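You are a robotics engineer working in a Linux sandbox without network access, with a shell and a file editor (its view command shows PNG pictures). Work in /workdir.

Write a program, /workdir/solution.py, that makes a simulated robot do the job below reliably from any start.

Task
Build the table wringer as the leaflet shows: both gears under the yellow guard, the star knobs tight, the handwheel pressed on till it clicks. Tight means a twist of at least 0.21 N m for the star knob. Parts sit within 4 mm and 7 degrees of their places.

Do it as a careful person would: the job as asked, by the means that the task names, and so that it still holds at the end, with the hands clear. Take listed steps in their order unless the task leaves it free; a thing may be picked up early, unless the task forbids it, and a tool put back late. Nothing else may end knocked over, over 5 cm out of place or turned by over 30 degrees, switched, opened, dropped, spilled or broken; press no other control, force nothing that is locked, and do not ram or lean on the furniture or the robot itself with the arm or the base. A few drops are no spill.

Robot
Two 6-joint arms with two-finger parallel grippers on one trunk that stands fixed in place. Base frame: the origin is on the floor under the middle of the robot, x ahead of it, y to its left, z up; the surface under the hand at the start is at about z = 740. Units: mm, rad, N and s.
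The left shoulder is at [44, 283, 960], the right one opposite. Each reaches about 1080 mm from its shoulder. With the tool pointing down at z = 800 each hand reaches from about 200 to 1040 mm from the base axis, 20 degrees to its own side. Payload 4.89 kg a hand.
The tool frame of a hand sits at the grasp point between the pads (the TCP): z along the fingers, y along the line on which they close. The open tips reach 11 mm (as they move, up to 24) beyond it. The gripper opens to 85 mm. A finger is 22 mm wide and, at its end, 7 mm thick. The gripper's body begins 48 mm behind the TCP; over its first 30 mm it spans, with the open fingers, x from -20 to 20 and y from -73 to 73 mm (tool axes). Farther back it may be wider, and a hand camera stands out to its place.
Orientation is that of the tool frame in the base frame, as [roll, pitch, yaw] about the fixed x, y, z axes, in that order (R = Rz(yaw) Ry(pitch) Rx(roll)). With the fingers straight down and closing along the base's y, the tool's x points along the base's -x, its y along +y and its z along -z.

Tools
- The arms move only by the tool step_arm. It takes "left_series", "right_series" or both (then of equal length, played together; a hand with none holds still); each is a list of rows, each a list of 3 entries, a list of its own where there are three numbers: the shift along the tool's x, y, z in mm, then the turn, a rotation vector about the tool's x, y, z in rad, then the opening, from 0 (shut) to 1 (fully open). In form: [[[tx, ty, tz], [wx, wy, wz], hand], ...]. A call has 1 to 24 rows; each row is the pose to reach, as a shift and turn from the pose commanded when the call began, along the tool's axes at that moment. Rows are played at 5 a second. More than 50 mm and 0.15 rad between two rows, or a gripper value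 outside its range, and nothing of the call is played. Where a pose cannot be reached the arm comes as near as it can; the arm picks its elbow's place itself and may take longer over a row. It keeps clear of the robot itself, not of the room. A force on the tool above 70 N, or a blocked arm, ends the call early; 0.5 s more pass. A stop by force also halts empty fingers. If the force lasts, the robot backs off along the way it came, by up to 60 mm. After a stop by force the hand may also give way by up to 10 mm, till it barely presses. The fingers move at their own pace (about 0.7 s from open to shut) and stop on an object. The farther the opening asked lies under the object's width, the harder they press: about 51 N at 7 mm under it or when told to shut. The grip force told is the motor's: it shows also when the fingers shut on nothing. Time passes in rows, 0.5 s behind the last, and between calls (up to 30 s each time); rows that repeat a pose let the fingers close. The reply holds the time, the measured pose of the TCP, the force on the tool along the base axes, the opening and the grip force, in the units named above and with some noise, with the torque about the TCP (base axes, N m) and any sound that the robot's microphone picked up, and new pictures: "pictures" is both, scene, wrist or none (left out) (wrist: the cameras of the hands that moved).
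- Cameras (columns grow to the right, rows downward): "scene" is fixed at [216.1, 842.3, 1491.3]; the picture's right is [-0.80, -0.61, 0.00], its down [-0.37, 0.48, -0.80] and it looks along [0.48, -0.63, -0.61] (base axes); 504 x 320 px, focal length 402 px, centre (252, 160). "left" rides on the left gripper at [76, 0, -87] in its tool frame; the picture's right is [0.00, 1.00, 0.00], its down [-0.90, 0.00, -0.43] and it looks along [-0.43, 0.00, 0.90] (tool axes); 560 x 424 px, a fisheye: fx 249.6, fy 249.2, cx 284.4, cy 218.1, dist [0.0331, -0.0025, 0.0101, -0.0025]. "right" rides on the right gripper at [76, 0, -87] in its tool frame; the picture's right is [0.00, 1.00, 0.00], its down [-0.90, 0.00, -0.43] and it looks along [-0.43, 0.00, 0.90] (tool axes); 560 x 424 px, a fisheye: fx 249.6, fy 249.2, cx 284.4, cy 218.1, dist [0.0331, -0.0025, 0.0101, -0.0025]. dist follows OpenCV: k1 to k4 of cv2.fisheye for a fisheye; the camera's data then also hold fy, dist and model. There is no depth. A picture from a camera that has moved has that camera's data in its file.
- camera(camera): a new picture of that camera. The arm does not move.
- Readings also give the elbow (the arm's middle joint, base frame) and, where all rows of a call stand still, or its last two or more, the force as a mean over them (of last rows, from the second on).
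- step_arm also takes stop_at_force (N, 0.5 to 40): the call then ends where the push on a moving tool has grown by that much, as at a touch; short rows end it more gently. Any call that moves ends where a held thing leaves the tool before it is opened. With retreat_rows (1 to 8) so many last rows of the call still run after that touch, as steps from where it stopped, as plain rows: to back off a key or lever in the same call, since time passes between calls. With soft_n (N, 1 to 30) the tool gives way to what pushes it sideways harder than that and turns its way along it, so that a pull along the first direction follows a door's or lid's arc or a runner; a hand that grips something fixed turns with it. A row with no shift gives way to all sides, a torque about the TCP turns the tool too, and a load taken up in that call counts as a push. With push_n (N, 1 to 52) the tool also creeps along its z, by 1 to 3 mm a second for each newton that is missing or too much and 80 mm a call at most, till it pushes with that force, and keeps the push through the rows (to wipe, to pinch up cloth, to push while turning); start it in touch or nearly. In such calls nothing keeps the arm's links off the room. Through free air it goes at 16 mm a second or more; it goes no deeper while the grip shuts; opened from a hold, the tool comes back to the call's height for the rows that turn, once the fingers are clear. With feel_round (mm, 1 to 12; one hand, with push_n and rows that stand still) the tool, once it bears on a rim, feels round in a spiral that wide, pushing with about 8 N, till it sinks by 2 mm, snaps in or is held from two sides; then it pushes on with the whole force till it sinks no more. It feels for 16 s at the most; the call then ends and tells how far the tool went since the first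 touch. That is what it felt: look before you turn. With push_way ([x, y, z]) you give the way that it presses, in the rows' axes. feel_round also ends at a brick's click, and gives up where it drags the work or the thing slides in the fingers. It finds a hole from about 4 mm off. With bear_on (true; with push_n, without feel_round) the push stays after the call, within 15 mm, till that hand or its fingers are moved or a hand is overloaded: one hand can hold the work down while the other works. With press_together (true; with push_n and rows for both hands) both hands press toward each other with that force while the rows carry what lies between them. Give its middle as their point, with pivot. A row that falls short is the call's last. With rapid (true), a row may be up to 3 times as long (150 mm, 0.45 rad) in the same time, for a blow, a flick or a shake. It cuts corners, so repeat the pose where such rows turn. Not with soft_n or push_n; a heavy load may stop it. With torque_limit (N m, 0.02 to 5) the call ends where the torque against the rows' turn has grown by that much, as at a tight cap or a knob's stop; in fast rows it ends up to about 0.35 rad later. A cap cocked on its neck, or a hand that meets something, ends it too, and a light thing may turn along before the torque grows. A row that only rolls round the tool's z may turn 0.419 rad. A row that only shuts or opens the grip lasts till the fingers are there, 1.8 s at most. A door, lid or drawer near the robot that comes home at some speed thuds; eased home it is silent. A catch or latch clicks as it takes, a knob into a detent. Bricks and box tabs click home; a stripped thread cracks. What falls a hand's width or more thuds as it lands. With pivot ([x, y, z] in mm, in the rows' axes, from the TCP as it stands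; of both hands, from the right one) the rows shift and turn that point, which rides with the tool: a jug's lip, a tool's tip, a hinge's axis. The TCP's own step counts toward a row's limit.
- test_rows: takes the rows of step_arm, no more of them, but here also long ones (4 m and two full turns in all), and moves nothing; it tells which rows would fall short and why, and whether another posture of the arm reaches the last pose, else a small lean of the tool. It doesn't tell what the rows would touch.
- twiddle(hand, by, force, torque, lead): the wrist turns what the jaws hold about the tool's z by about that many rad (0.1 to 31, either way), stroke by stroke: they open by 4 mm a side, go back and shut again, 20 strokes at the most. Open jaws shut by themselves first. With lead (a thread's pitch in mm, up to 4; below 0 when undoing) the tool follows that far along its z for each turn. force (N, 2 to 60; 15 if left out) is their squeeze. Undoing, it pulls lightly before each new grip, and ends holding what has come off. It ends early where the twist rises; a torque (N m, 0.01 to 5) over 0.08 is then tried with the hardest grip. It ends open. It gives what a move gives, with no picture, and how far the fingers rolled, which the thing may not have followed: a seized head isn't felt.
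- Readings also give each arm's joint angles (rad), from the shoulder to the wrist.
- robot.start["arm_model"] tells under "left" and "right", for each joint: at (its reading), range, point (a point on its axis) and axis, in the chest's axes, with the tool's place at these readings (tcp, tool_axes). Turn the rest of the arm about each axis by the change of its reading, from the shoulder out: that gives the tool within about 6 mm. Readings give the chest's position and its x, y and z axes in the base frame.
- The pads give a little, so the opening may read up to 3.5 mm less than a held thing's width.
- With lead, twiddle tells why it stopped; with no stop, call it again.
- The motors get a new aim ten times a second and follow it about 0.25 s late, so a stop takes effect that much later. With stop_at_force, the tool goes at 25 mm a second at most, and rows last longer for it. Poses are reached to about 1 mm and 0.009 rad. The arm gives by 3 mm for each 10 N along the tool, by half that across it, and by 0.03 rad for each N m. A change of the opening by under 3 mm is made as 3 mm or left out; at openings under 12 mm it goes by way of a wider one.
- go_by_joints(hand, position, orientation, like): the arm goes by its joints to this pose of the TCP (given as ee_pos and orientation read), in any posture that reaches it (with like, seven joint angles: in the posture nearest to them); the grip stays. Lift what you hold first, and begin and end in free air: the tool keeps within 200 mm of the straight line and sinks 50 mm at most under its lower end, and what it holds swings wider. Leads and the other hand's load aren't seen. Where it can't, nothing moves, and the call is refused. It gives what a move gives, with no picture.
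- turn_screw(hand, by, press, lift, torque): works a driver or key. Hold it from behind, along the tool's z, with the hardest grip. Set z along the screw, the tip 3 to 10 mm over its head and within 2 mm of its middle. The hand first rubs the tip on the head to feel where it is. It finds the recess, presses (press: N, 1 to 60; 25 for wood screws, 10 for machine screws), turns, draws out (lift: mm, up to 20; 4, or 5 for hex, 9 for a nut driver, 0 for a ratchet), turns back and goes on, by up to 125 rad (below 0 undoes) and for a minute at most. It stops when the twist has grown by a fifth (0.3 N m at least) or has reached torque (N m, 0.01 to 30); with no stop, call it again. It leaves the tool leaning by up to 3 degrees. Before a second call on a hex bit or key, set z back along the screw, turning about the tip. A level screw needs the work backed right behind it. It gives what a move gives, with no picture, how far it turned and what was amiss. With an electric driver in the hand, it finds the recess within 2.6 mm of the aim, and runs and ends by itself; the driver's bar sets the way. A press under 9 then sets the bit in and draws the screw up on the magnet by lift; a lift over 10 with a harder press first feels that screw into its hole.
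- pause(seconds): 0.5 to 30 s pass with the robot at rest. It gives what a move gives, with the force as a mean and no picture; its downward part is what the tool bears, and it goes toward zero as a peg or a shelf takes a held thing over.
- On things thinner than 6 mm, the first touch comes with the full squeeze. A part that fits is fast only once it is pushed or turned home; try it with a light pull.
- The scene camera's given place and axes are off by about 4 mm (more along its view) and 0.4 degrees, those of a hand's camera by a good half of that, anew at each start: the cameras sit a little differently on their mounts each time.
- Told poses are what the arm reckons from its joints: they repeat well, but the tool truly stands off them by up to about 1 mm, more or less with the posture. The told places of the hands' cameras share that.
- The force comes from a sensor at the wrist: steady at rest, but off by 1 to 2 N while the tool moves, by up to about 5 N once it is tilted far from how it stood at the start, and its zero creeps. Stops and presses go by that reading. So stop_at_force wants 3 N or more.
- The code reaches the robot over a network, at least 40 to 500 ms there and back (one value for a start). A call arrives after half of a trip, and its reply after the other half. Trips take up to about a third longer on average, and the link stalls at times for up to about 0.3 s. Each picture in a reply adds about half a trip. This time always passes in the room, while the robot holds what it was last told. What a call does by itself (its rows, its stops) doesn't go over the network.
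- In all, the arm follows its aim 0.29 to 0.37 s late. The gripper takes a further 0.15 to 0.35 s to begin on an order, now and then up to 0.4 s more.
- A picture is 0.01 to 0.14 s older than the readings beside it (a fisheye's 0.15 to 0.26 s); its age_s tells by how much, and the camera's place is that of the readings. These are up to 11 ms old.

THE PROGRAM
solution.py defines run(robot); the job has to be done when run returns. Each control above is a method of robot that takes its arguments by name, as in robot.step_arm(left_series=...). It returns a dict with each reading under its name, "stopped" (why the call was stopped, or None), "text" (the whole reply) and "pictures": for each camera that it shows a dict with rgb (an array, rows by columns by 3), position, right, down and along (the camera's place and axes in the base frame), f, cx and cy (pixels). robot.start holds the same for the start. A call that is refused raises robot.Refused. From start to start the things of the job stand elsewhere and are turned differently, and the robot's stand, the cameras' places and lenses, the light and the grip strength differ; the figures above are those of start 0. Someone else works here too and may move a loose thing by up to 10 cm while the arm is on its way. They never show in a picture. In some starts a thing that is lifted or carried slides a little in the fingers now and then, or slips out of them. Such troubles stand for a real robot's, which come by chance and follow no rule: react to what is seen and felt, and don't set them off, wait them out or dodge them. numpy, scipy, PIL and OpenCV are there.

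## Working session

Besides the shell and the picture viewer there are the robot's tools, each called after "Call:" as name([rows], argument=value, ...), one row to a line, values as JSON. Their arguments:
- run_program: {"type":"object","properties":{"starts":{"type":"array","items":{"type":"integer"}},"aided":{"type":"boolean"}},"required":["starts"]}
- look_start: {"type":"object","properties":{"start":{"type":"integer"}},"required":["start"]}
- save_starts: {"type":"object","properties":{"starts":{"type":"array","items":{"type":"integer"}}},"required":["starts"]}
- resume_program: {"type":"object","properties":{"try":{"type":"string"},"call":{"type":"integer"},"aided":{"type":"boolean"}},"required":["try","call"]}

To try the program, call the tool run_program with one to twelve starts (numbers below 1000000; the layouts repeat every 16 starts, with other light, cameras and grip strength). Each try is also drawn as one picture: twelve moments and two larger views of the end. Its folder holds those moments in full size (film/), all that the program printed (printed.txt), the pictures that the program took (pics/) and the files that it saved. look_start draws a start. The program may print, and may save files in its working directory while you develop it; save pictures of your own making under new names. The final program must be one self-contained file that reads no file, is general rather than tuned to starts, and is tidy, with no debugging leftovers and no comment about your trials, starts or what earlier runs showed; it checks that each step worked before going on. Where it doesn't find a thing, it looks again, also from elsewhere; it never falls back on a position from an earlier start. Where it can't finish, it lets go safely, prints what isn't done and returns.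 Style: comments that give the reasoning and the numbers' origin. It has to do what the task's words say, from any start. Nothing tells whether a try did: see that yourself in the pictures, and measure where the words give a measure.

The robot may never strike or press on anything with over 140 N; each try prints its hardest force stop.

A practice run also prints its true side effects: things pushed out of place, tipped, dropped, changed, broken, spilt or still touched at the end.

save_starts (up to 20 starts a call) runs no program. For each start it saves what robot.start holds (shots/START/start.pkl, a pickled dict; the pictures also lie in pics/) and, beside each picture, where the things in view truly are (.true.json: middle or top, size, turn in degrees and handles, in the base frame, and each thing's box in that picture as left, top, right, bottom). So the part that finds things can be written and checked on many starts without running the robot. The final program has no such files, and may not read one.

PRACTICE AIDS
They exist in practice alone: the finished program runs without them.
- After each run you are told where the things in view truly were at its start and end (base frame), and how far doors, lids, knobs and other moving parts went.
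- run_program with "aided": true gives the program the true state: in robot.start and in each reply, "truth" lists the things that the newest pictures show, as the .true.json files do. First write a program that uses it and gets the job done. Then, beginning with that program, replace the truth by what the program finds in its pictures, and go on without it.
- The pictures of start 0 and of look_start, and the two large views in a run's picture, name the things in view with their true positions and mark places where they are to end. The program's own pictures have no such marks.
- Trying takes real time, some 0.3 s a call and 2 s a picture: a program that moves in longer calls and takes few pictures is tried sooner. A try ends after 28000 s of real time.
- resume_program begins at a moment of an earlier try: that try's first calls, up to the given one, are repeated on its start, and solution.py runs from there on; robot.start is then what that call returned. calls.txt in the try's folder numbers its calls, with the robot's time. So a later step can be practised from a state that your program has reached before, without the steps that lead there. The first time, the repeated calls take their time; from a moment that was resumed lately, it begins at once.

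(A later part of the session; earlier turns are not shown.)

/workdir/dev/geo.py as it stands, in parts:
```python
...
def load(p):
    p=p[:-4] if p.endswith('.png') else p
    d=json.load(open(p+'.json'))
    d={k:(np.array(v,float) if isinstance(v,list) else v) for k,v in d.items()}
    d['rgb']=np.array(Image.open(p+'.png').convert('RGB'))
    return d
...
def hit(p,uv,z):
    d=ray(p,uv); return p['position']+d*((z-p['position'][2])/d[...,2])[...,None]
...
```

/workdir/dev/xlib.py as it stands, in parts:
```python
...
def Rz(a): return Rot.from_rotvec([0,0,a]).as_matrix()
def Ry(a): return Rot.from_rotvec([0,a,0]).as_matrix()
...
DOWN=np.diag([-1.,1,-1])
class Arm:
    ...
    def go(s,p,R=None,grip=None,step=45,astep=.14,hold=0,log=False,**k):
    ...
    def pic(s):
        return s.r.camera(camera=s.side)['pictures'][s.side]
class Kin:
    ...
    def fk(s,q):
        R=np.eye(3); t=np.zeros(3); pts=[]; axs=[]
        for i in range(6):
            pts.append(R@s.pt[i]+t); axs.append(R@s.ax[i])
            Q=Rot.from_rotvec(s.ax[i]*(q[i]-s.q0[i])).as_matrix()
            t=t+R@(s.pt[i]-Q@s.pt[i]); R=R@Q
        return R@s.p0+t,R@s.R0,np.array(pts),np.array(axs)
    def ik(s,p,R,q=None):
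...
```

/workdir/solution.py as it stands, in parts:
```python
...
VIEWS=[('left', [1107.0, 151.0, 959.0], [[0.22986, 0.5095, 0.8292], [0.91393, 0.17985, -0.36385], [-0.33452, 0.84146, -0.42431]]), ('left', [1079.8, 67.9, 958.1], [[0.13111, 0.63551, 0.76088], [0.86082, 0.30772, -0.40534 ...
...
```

View /workdir/view/l0a.png

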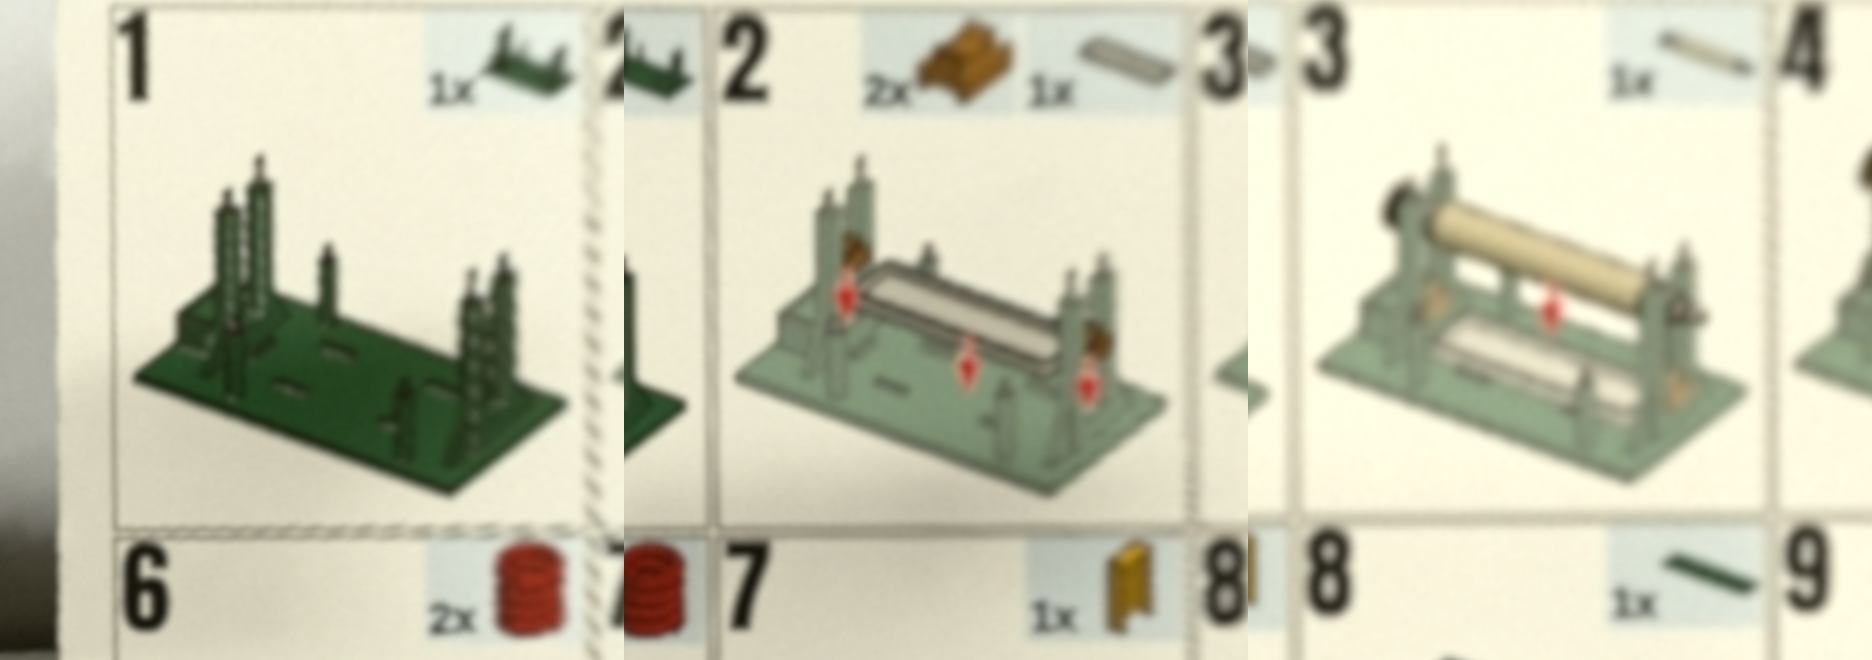

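View /workdir/view/l1a.png

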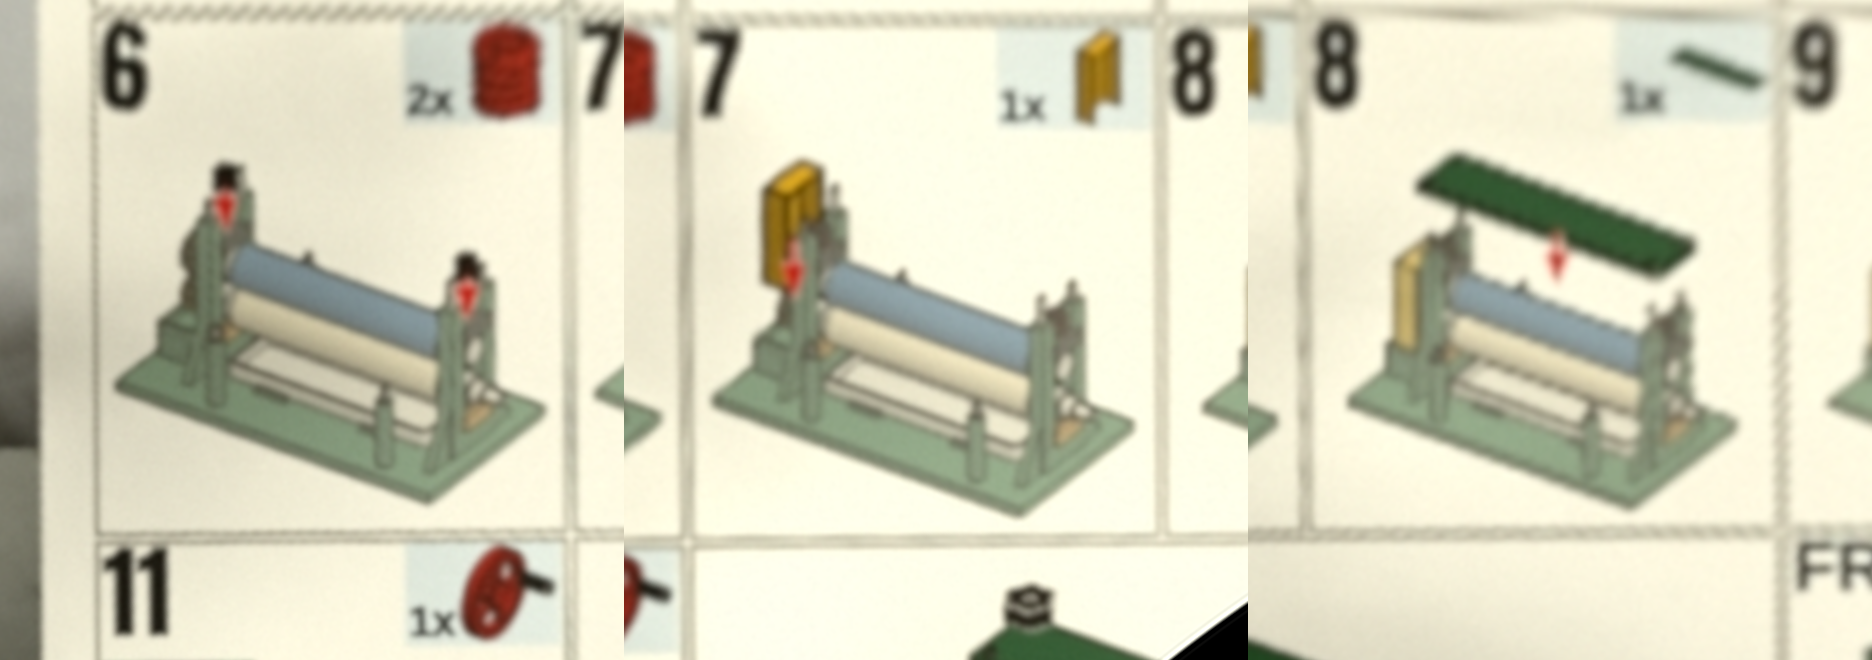

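View /workdir/view/l2a.png

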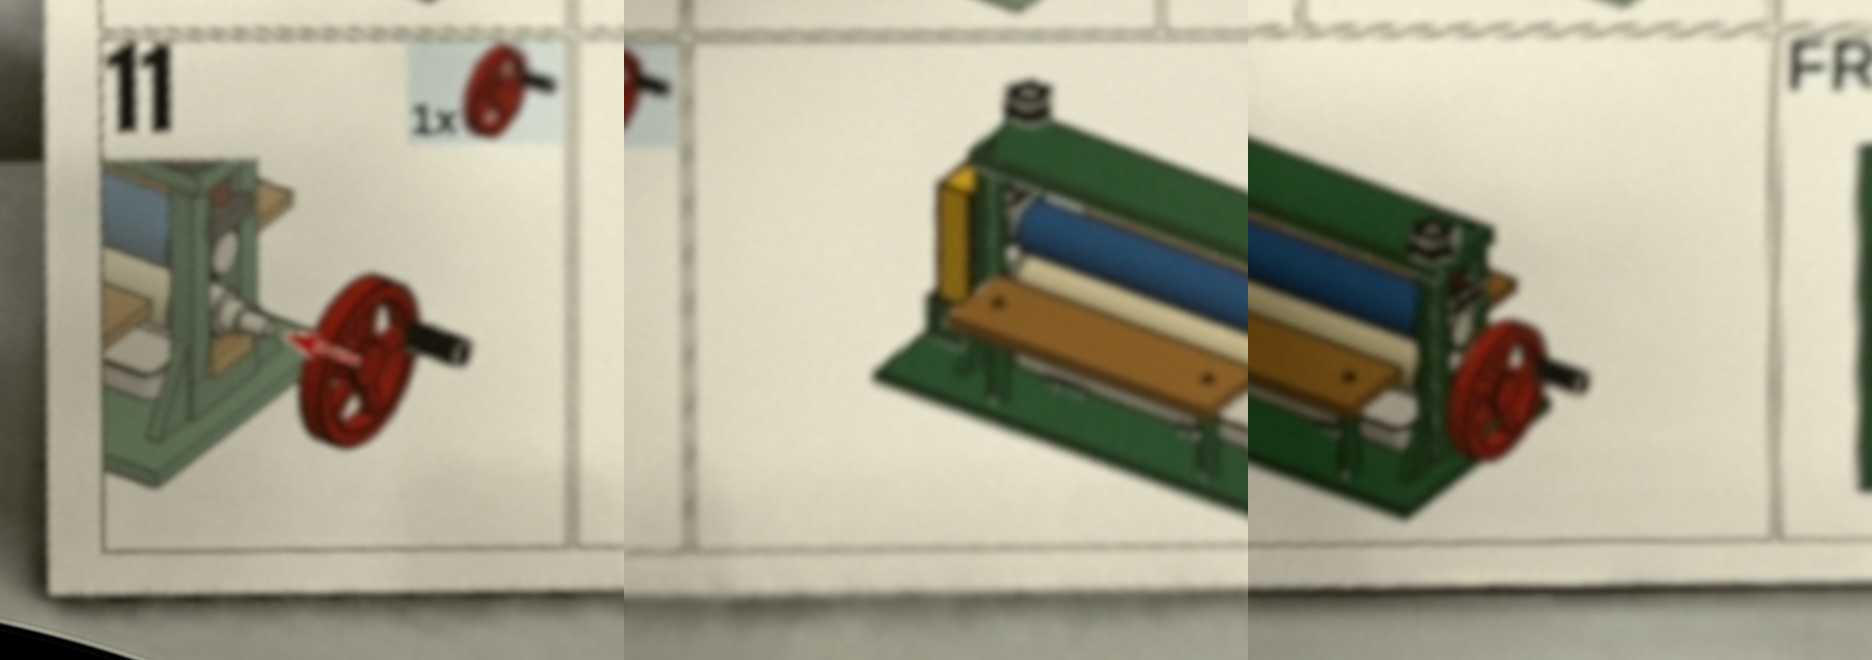

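View /workdir/view/lb.png

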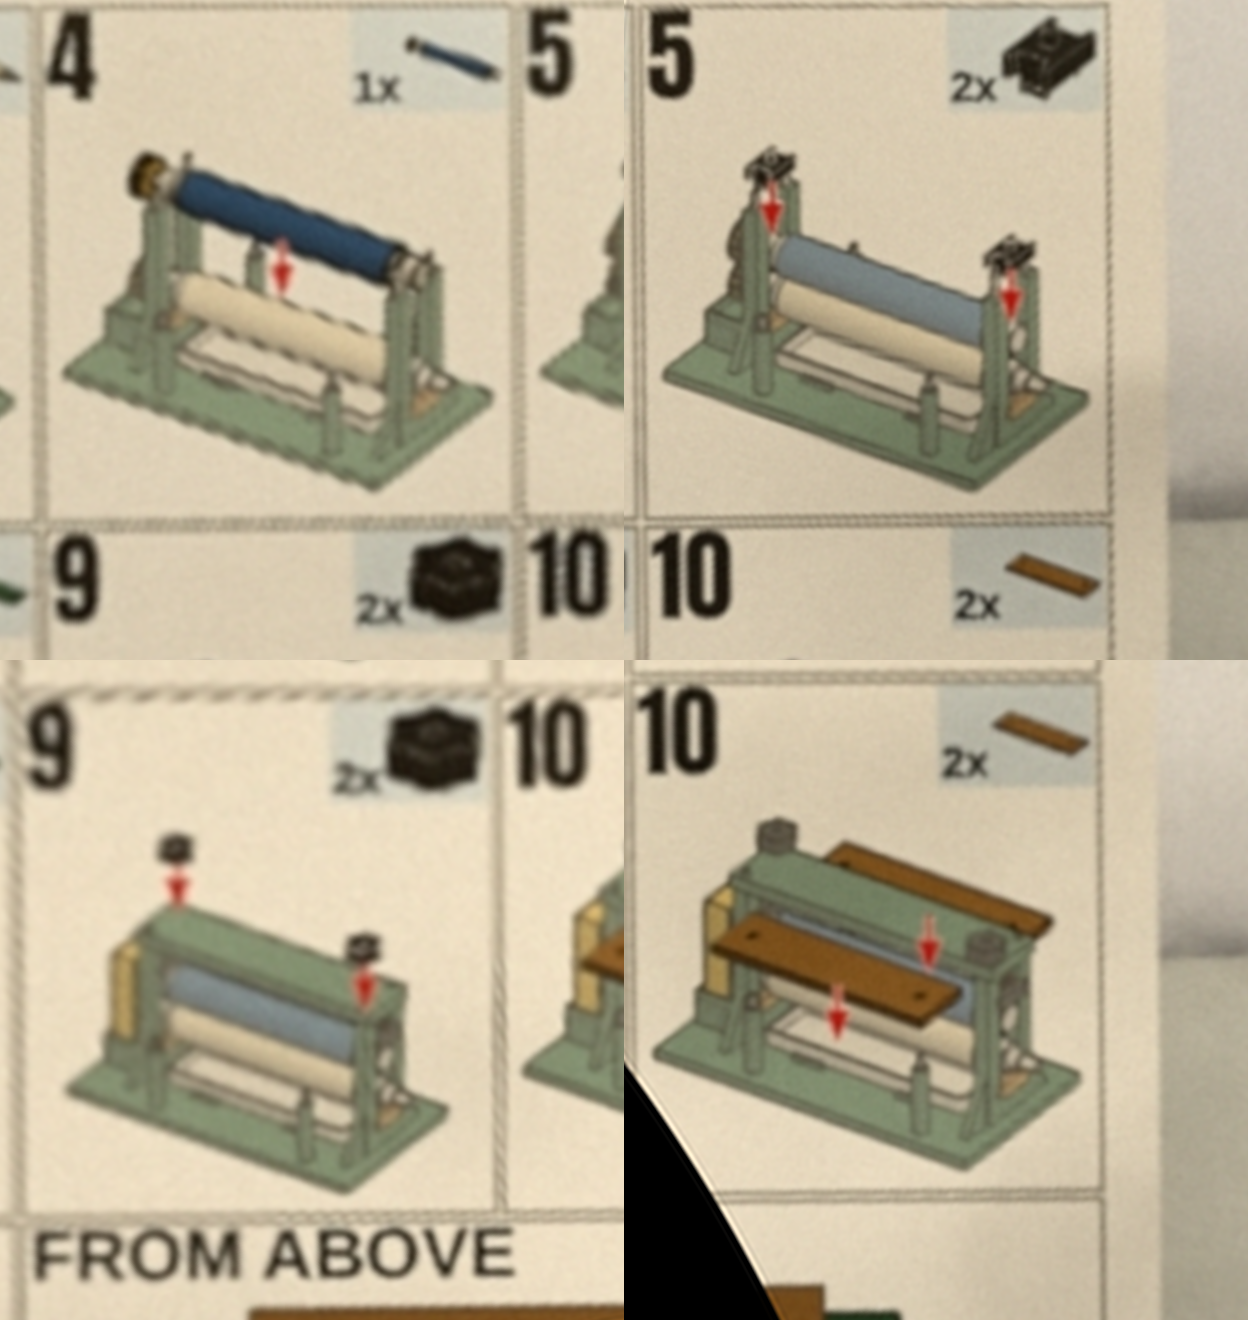

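View /workdir/view/lc.png

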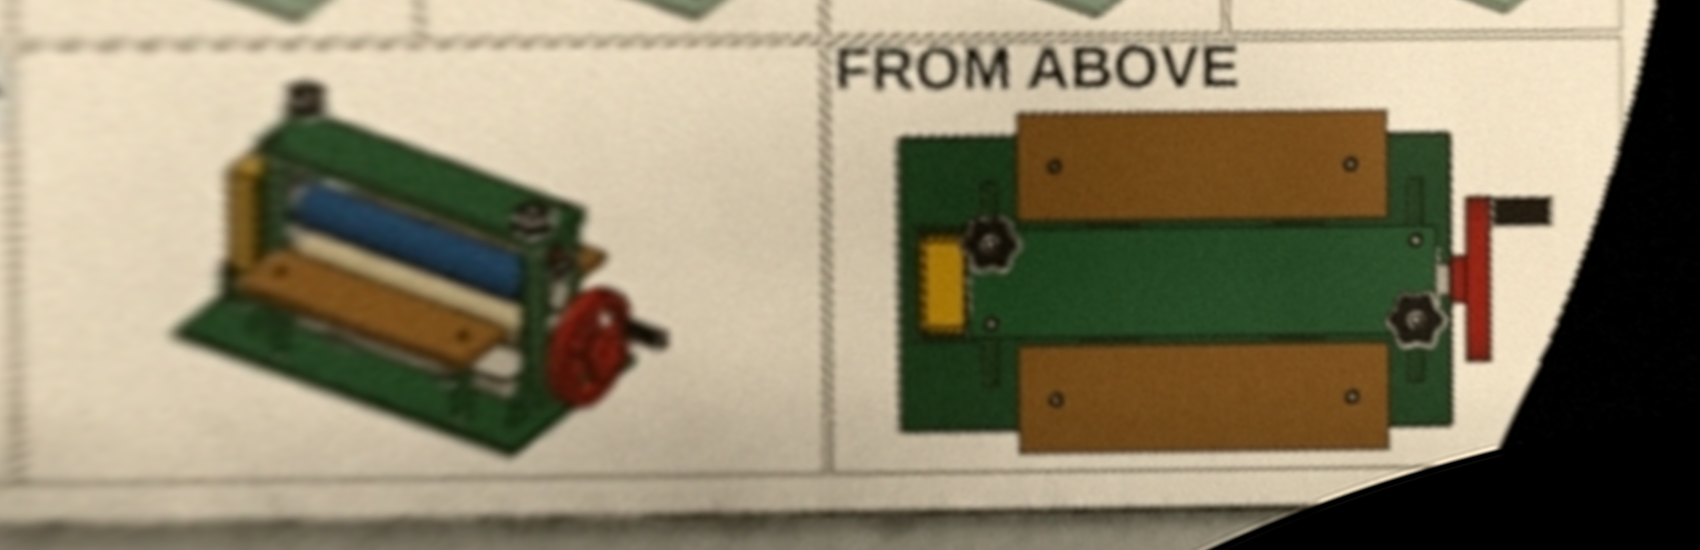

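```bash
cd /workdir; cat >> dev/xlib.py <<'E'
def seg(a,b,r,n):
    return np.c_[np.linspace(a,b,n),np.full(n,r)]
TOOL=np.vstack([seg([0,46,3],[0,46,-30],13,3),seg([0,-46,3],[0,-46,-30],13,3),seg([0,-53,-62],[0,53,-62],22,5),seg([0,-35,-90],[0,35,-90],28,3),seg([0,0,-100],[0,0,-250],45,5),seg([85,-10,-102],[85,10,-102],28,2),seg([45,0,-125],[70,0,-115],20,2)])
def spheres(K,q):
    P,R,pts,axs=K.fk(q)
    T=TOOL.copy(); T[:,:3]=T[:,:3]@R.T+P
    return np.vstack([T,seg(pts[2],pts[3],42,10),seg(pts[3]-(pts[4]-pts[3])*.16,pts[4],44,4),seg(pts[4],pts[5],44,3)])
def clearance(S,boxes):
    c=(S[:,2]-S[:,3]-740).min()
    for x,y,yaw,a,b,top in boxes:
        L=(S[:,:3]-[x,y,740])@Rz(np.radians(yaw))
        d=np.maximum(np.abs(L)-[a/2,b/2,top-740],0)
        c=min(c,(np.linalg.norm(d,axis=1)-S[:,3]).min())
    return c
def view_pose(T,dist,tilt,az,roll=0,off=.25):
    R=Rz(az)@Ry(-tilt)@DOWN@Rz(roll)
    c=np.array(T,float)-dist*(R@[-np.sin(off),0,np.cos(off)])
    return c-R@[76,0,-87],R
E
cat > dev/t2.py <<'E'
import sys,json; sys.path.insert(0,'dev')
from xlib import *
import geo
st=pickle.load(open('shots/13/start.pkl','rb'))
print(geo.hit(geo.load('shots/13/pics/000_scene.png'),[586/2,(862-640)/2],790))
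hw=geo.hit(geo.load('shots/13/pics/000_scene.png'),[586/2,(862-640)/2],790)
boxes=[(851,-24,-87,300,160,750),(857,-139,-87,20,64,915),(845,91,-87,20,64,915),(851,-24,-87,180,140,830),(972,160,-6,24,52,829),(664,0,-1,110,300,786),(hw[0],hw[1],0,100,80,835),(1170,33,-3,200,430,1000),(850,400,0,600,500,765),(850,-450,0,600,400,770)]
K={s:Kin(st,s) for s in('left','right')}
out=[]
def add(name,side,T,az,tilt,roll=0,d0=90):
    for d in range(d0,400,6):
        p,R=view_pose(T,d,np.radians(tilt),np.radians(az),np.radians(roll))
        q=K[side].ik(p,R)
        if q is None or q[2]<.3: continue
        if clearance(spheres(K[side],q),boxes)>8:
            print(name,side,az,tilt,roll,'d',d,p.round(0)); out.append((name,side,p.round(1).tolist(),R.round(5).tolist())); return
    print(name,side,az,tilt,roll,'none')
for az,t,r in [(0,0,0),(0,30,0),(-50,30,0),(-90,30,0),(-90,0,0),(-140,0,0)]:
    add('frameL','left',[845,91,830],az,t,r)
add('frameL','left',[843,115,780],-90,50,0);add('frameLtop','left',[845,91,905],0,0,0);add('frameLtop','left',[845,91,905],-60,30,0)
add('frame','left',[851,-24,780],0,0,0);add('frame','left',[851,-24,780],0,35,0)
add('frameRinside','left',[857,-139,800],-80,10,0)
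for n,T in [('bronze',[829,245,750]),('knob',[641,531,750]),('spring',[687,231,750]),('guard',[972,160,790]),('pan',[938,333,750]),('bar',[828-100,489-35,750]),('gears',[664,130,766])]:
    for az,t in [(0,0),(0,35),(-75,35),(60,15)]: add(n,'left',T,az,t)
for az,t,r in [(0,0,0),(0,30,0),(50,30,0),(90,30,0),(90,0,0),(90,55,0)]:
    add('frameR','right',[857,-139,830],az,t,r)
add('frameLinside','right',[845,91,800],80,10,0)
for n,T in [('black',[723,-444,755]),('board',[860,-345,756]),('wheel',hw),('shaft',[680,-130,766])]:
    for az,t in [(0,0),(0,35),(80,35),(-80,25),(90,0)]: add(n,'right',T,az,t)
open('dev/views.txt','w').write('VIEWS='+repr(out)+'\n')
E
python3 dev/t2.py
cat > dev/e1.py <<'E'
def run(robot):
    A={s:Arm(robot,s) for s in ('left','right')}
    for side in A:
        a=A[side]; p0=a.p.copy()
        for n,s,p,R in VIEWS:
            if s!=side: continue
            R=Rot.from_matrix(R).as_matrix(); p=np.array(p)
            pre=np.array([min(p[0],820),p[1],max(p[2],1000)])
            a.go(pre,R); a.go([p[0],p[1],max(p[2],975)]); a.go(p,R,hold=1); q=a.pic(); print(n,side,a.p); a.go([p[0],p[1],max(p[2],975)]); a.go(pre,R)
        a.go(p0,DOWN)
E
cat dev/xlib.py dev/views.txt dev/e1.py > solution.py
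```

```text
[ 692.9755226  -262.42523654  790.        ]
frameL left 0 0 0 d 144 [885.  91. 883.]
frameL left 0 30 0 d 138 [858.  91. 891.]
frameL left -50 30 0 d 192 [829. 110. 930.]
frameL left -90 30 0 d 192 [845. 116. 930.]
frameL left -90 0 0 d 120 [845.  45. 859.]
frameL left -140 0 0 d 144 [814.  65. 883.]
frameL left -90 50 0 d 138 [843. 124. 842.]
frameLtop left 0 0 0 none
frameLtop left -60 30 0 d 90 [868.  51. 932.]
frame left 0 0 0 none
frame left 0 35 0 d 156 [845. -24. 854.]
frameRinside left -80 10 0 none
bronze left 0 0 0 d 132 [872. 245. 791.]
bronze left 0 35 0 d 102 [864. 245. 789.]
bronze left -75 35 0 d 102 [838. 211. 789.]
bronze left 60 15 0 d 120 [848. 277. 790.]
knob left 0 0 0 d 132 [684. 531. 791.]
knob left 0 35 0 d 102 [676. 531. 789.]
knob left -75 35 0 d 102 [650. 497. 789.]
knob left 60 15 0 d 120 [660. 563. 790.]
spring left 0 0 0 d 132 [730. 231. 791.]
spring left 0 35 0 d 102 [722. 231. 789.]
spring left -75 35 0 d 102 [696. 197. 789.]
spring left 60 15 0 d 120 [706. 263. 790.]
guard left 0 0 0 none
guard left 0 35 0 d 90 [1016.  160.  821.]
guard left -75 35 0 d 90 [983. 118. 821.]
guard left 60 15 0 none
pan left 0 0 0 none
pan left 0 35 0 d 102 [973. 333. 789.]
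pan left -75 35 0 d 102 [947. 299. 789.]
pan left 60 15 0 d 120 [957. 365. 790.]
bar left 0 0 0 d 132 [771. 454. 791.]
bar left 0 35 0 d 102 [763. 454. 789.]
bar left -75 35 0 d 102 [737. 420. 789.]
bar left 60 15 0 d 120 [747. 486. 790.]
gears left 0 0 0 d 138 [706. 130. 813.]
gears left 0 35 0 d 114 [690. 130. 813.]
gears left -75 35 0 d 114 [671. 105. 813.]
gears left 60 15 0 d 126 [681. 160. 811.]
frameR right 0 0 0 d 144 [ 897. -139.  883.]
frameR right 0 30 0 d 138 [ 870. -139.  891.]
frameR right 50 30 0 d 192 [ 841. -158.  930.]
frameR right 90 30 0 d 192 [ 857. -164.  930.]
frameR right 90 0 0 d 120 [857. -93. 859.]
frameR right 90 55 0 d 156 [ 857. -170.  897.]
frameLinside right 80 10 0 none
black right 0 0 0 d 132 [ 766. -444.  796.]
black right 0 35 0 d 102 [ 758. -444.  794.]
black right 80 35 0 d 102 [ 729. -410.  794.]
black right -80 25 0 d 114 [ 729. -477.  796.]
black right 90 0 0 d 132 [ 723. -401.  796.]
board right 0 0 0 d 132 [ 903. -345.  797.]
board right 0 35 0 d 102 [ 895. -345.  795.]
board right 80 35 0 d 102 [ 866. -311.  795.]
board right -80 25 0 d 114 [ 866. -378.  797.]
board right 90 0 0 d 132 [ 860. -302.  797.]
wheel right 0 0 0 d 162 [ 729. -262.  860.]
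wheel right 0 35 0 d 150 [ 691. -262.  860.]
wheel right 80 35 0 d 150 [ 693. -264.  860.]
wheel right -80 25 0 d 150 [ 695. -273.  859.]
wheel right 90 0 0 d 162 [ 693. -227.  860.]
shaft right 0 0 0 d 138 [ 722. -130.  813.]
shaft right 0 35 0 d 114 [ 706. -130.  813.]
shaft right 80 35 0 d 156 [ 679. -136.  840.]
shaft right -80 25 0 d 90 [ 688. -178.  789.]
shaft right 90 0 0 d 138 [680. -88. 813.]
```

```bash
cd /workdir; sed -i "s/    for d in range(d0,400,6):/    if name.startswith('frame') and name!='frameLtop': d0=186\n    for d in range(d0,400,6):/; s/boxes)>8:/boxes)>(14 if name.startswith('frame') else 8):/" dev/t2.py; python3 dev/t2.py | grep frame; cat dev/xlib.py dev/views.txt dev/e1.py > solution.py; cp dev/views.txt dev/views_survey13.txt
```

```text
frameL left 0 0 0 d 186 [875.  91. 923.]
frameL left 0 30 0 d 186 [824.  91. 926.]
frameL left -50 30 0 d 198 [826. 113. 934.]
frameL left -90 30 0 d 198 [845. 120. 934.]
frameL left -90 0 0 d 198 [845.  64. 935.]
frameL left -140 0 0 d 204 [825.  75. 941.]
frameL left -90 50 0 d 186 [843. 167. 863.]
frameLtop left 0 0 0 none
frameLtop left -60 30 0 d 90 [868.  51. 932.]
frame left 0 0 0 none
frame left 0 35 0 d 186 [822. -24. 874.]
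frameRinside left -80 10 0 none
frameR right 0 0 0 d 186 [ 887. -139.  923.]
frameR right 0 30 0 d 186 [ 836. -139.  926.]
frameR right 50 30 0 d 204 [ 836. -164.  939.]
frameR right 90 30 0 d 198 [ 857. -168.  934.]
frameR right 90 0 0 d 198 [ 857. -112.  935.]
frameR right 90 55 0 d 186 [ 857. -198.  908.]
frameLinside right 80 10 0 none
```

Call:
run_program(starts=[13])

```text
start 13: the program ran to its end; ended at 572 s after 362 calls; force stops 0; side effects: none; picture: runs/005_start13/film.png
truly, at the start (base frame, mm): wringer frame middle [851.0, -24.0, 827.0], turned -87.0 degrees; drip pan middle [938.0, 333.0, 748.0], turned -14.0 degrees; bronze bearing block middle [829.0, 245.0, 750.0], turned 141.0 degrees; black pressure block middle [784.0, -543.0, 754.0], turned -157.0 degrees; red spring middle [687.0, 231.0, 750.0], turned -79.0 degrees; bronze bearing block middle [1015.0, -16.0, 750.0], turned -122.0 degrees; black pressure block middle [723.0, -444.0, 754.0], turned 1.0 degrees; red spring middle [619.0, 224.0, 750.0], turned -4.0 degrees; cream roller middle [695.0, -7.0, 766.0], turned -1.0 degrees; blue roller middle [632.0, 7.0, 766.0], turned -1.0 degrees; feed board middle [937.0, -295.0, 756.0], turned 3.0 degrees; feed board middle [941.0, -385.0, 756.0], turned 3.0 degrees; yellow gear guard middle [972.0, 160.0, 784.0], turned -6.0 degrees; top bar middle [828.0, 489.0, 746.0], turned -161.0 degrees; star knob middle [769.0, 209.0, 749.0], turned 135.0 degrees; star knob middle [641.0, 531.0, 749.0], turned 71.0 degrees
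truly, at the end (base frame, mm): wringer frame middle [851.0, -24.0, 827.0], turned -87.0 degrees; drip pan middle [938.0, 333.0, 748.0], turned -14.0 degrees; bronze bearing block middle [829.0, 245.0, 750.0], turned 141.0 degrees; black pressure block middle [784.0, -543.0, 754.0], turned -157.0 degrees; red spring middle [687.0, 231.0, 750.0], turned -79.0 degrees; bronze bearing block middle [1015.0, -16.0, 750.0], turned -122.0 degrees; black pressure block middle [723.0, -444.0, 754.0], turned 1.0 degrees; red spring middle [619.0, 224.0, 750.0], turned -4.0 degrees; cream roller middle [695.0, -7.0, 766.0], turned -1.0 degrees; blue roller middle [632.0, 7.0, 766.0], turned -1.0 degrees; feed board middle [937.0, -295.0, 756.0], turned 3.0 degrees; feed board middle [941.0, -385.0, 756.0], turned 3.0 degrees; yellow gear guard middle [972.0, 160.0, 784.0], turned -6.0 degrees; top bar middle [828.0, 489.0, 746.0], turned -161.0 degrees; star knob middle [769.0, 209.0, 749.0], turned 135.0 degrees; star knob middle [641.0, 531.0, 749.0], turned 71.0 degrees
frameL left [876.1  90.9 922.4]
frameL left [824.4  92.  924.6]
frameL left [826.9 112.6 933.8]
frameL left [844.7 120.8 934. ]
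frameL left [845.7  64.4 934.4]
frameL left [825.7  74.7 939.9]
frameL left [843.  167.4 862.6]
frameLtop left [868.6  50.8 931.6]
frame left [822.2 -24.2 872.6]
bronze left [872.5 244.7 790. ]
bronze left [864.5 245.3 789.7]
bronze left [837.7 210.9 787.4]
bronze left [847.4 277.4 789.6]
knob left [685.1 531.3 791.1]
knob left [676.4 531.1 789.1]
knob left [649.7 497.9 788. ]
knob left [658.8 563.8 791.5]
spring left [730.9 231.  791. ]
spring left [721.5 230.5 788.1]
spring left [695.7 197.1 789. ]
spring left [706.  262.9 789.8]
guard left [1016.7  159.1  820.7]
guard left [983.5 116.9 821.4]
pan left [972.9 333.3 788.7]
pan left [946.9 298.4 787.8]
pan left [956.8 365.8 790.4]
bar left [771.3 454.3 791.4]
bar left [762.1 454.  788.1]
bar left [736.7 420.6 788.1]
bar left [746.  486.2 789.8]
gears left [705.  129.6 811.8]
gears left [688.9 129.7 812. ]
gears left [670.7 105.5 812.3]
gears left [680.7 158.9 811.2]
frameR right [ 887.7 -139.5  923.1]
frameR right [ 836.3 -139.3  924.3]
frameR right [ 835.5 -164.2  938.7]
frameR right [ 856.7 -168.2  933.9]
frameR right [ 857.6 -111.9  934.7]
frameR right [ 856.4 -198.5  908.5]
black right [ 766.9 -443.7  795.3]
black right [ 758.  -444.6  793.8]
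black right [ 729.4 -409.8  792.9]
black right [ 728.2 -476.5  796.2]
black right [ 722.9 -400.1  795.7]
board right [ 902.8 -344.3  797.8]
board right [ 894.9 -345.3  795. ]
board right [ 866.9 -310.6  794.8]
board right [ 866.  -377.6  796.4]
board right [ 860.9 -301.4  796.6]
wheel right [ 729.8 -262.5  859.2]
wheel right [ 691.9 -263.   860.2]
wheel right [ 693.4 -264.1  859.8]
wheel right [ 695.1 -271.5  858.8]
wheel right [ 692.7 -226.4  859.3]
shaft right [ 721.7 -130.9  811.9]
shaft right [ 706.2 -130.1  812.2]
shaft right [ 679.  -136.1  839.4]
shaft right [ 687.9 -177.8  789.3]
shaft right [679.9 -88.8 812.1]
```

```bash
cd /workdir; cat > dev/sheet.py <<'E'
import sys,glob; sys.path.insert(0,'dev')
from geo import *
def survey():
    fs=sorted(glob.glob('/workdir/runs/005_start13/pics/*.png'))[3:]
    ns=[l.split()[0] for l in open('/workdir/runs/005_start13/printed.txt')]
    return list(zip(ns,fs))
def crop(p,c,r,z,rot=True):
    "zoomed crop round pixel c"
    M=np.array([[z,0,z*(r-c[0])],[0,z,z*(r-c[1])]],float)
    a=cv2.warpAffine(p['rgb'],M,(int(2*r*z),int(2*r*z)),flags=cv2.INTER_LANCZOS4)
    return a[::-1,::-1] if rot else a
def grid(ims,n):
    h=max(i.shape[0] for i in ims); w=max(i.shape[1] for i in ims)
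    W=np.zeros((h*((len(ims)+n-1)//n),w*n,3),np.uint8)
    for k,i in enumerate(ims): W[h*(k//n):h*(k//n)+i.shape[0],w*(k%n):w*(k%n)+i.shape[1]]=i if i.ndim==3 else i[...,None]
    return W
def gam(a,g=.7): return (255*(a/255.)**g).astype(np.uint8)
def save(a,n='a'): Image.fromarray(np.ascontiguousarray(a)).save(f'/workdir/view/{n}.png')
E
python3 - <<'E'
import sys; sys.path.insert(0,'dev')
from sheet import *
S=survey()
fr=[f for n,f in S if n.startswith('frame')]
print(fr)
ims=[gam(cv2.resize(load(f)['rgb'][0:330,80:480],None,fx=1.65,fy=1.65,interpolation=cv2.INTER_CUBIC)[::-1,::-1]) for f in fr]
save(grid(ims[:9],3),'a'); save(grid(ims[9:],3),'b')
E
```

```text
['/workdir/runs/005_start13/pics/005_left.png', '/workdir/runs/005_start13/pics/012_left.png', '/workdir/runs/005_start13/pics/020_left.png', '/workdir/runs/005_start13/pics/027_left.png', '/workdir/runs/005_start13/pics/034_left.png', '/workdir/runs/005_start13/pics/041_left.png', '/workdir/runs/005_start13/pics/049_left.png', '/workdir/runs/005_start13/pics/056_left.png', '/workdir/runs/005_start13/pics/063_left.png', '/workdir/runs/005_start13/pics/247_right.png', '/workdir/runs/005_start13/pics/253_right.png', '/workdir/runs/005_start13/pics/259_right.png', '/workdir/runs/005_start13/pics/266_right.png', '/workdir/runs/005_start13/pics/272_right.png', '/workdir/runs/005_start13/pics/279_right.png']
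```

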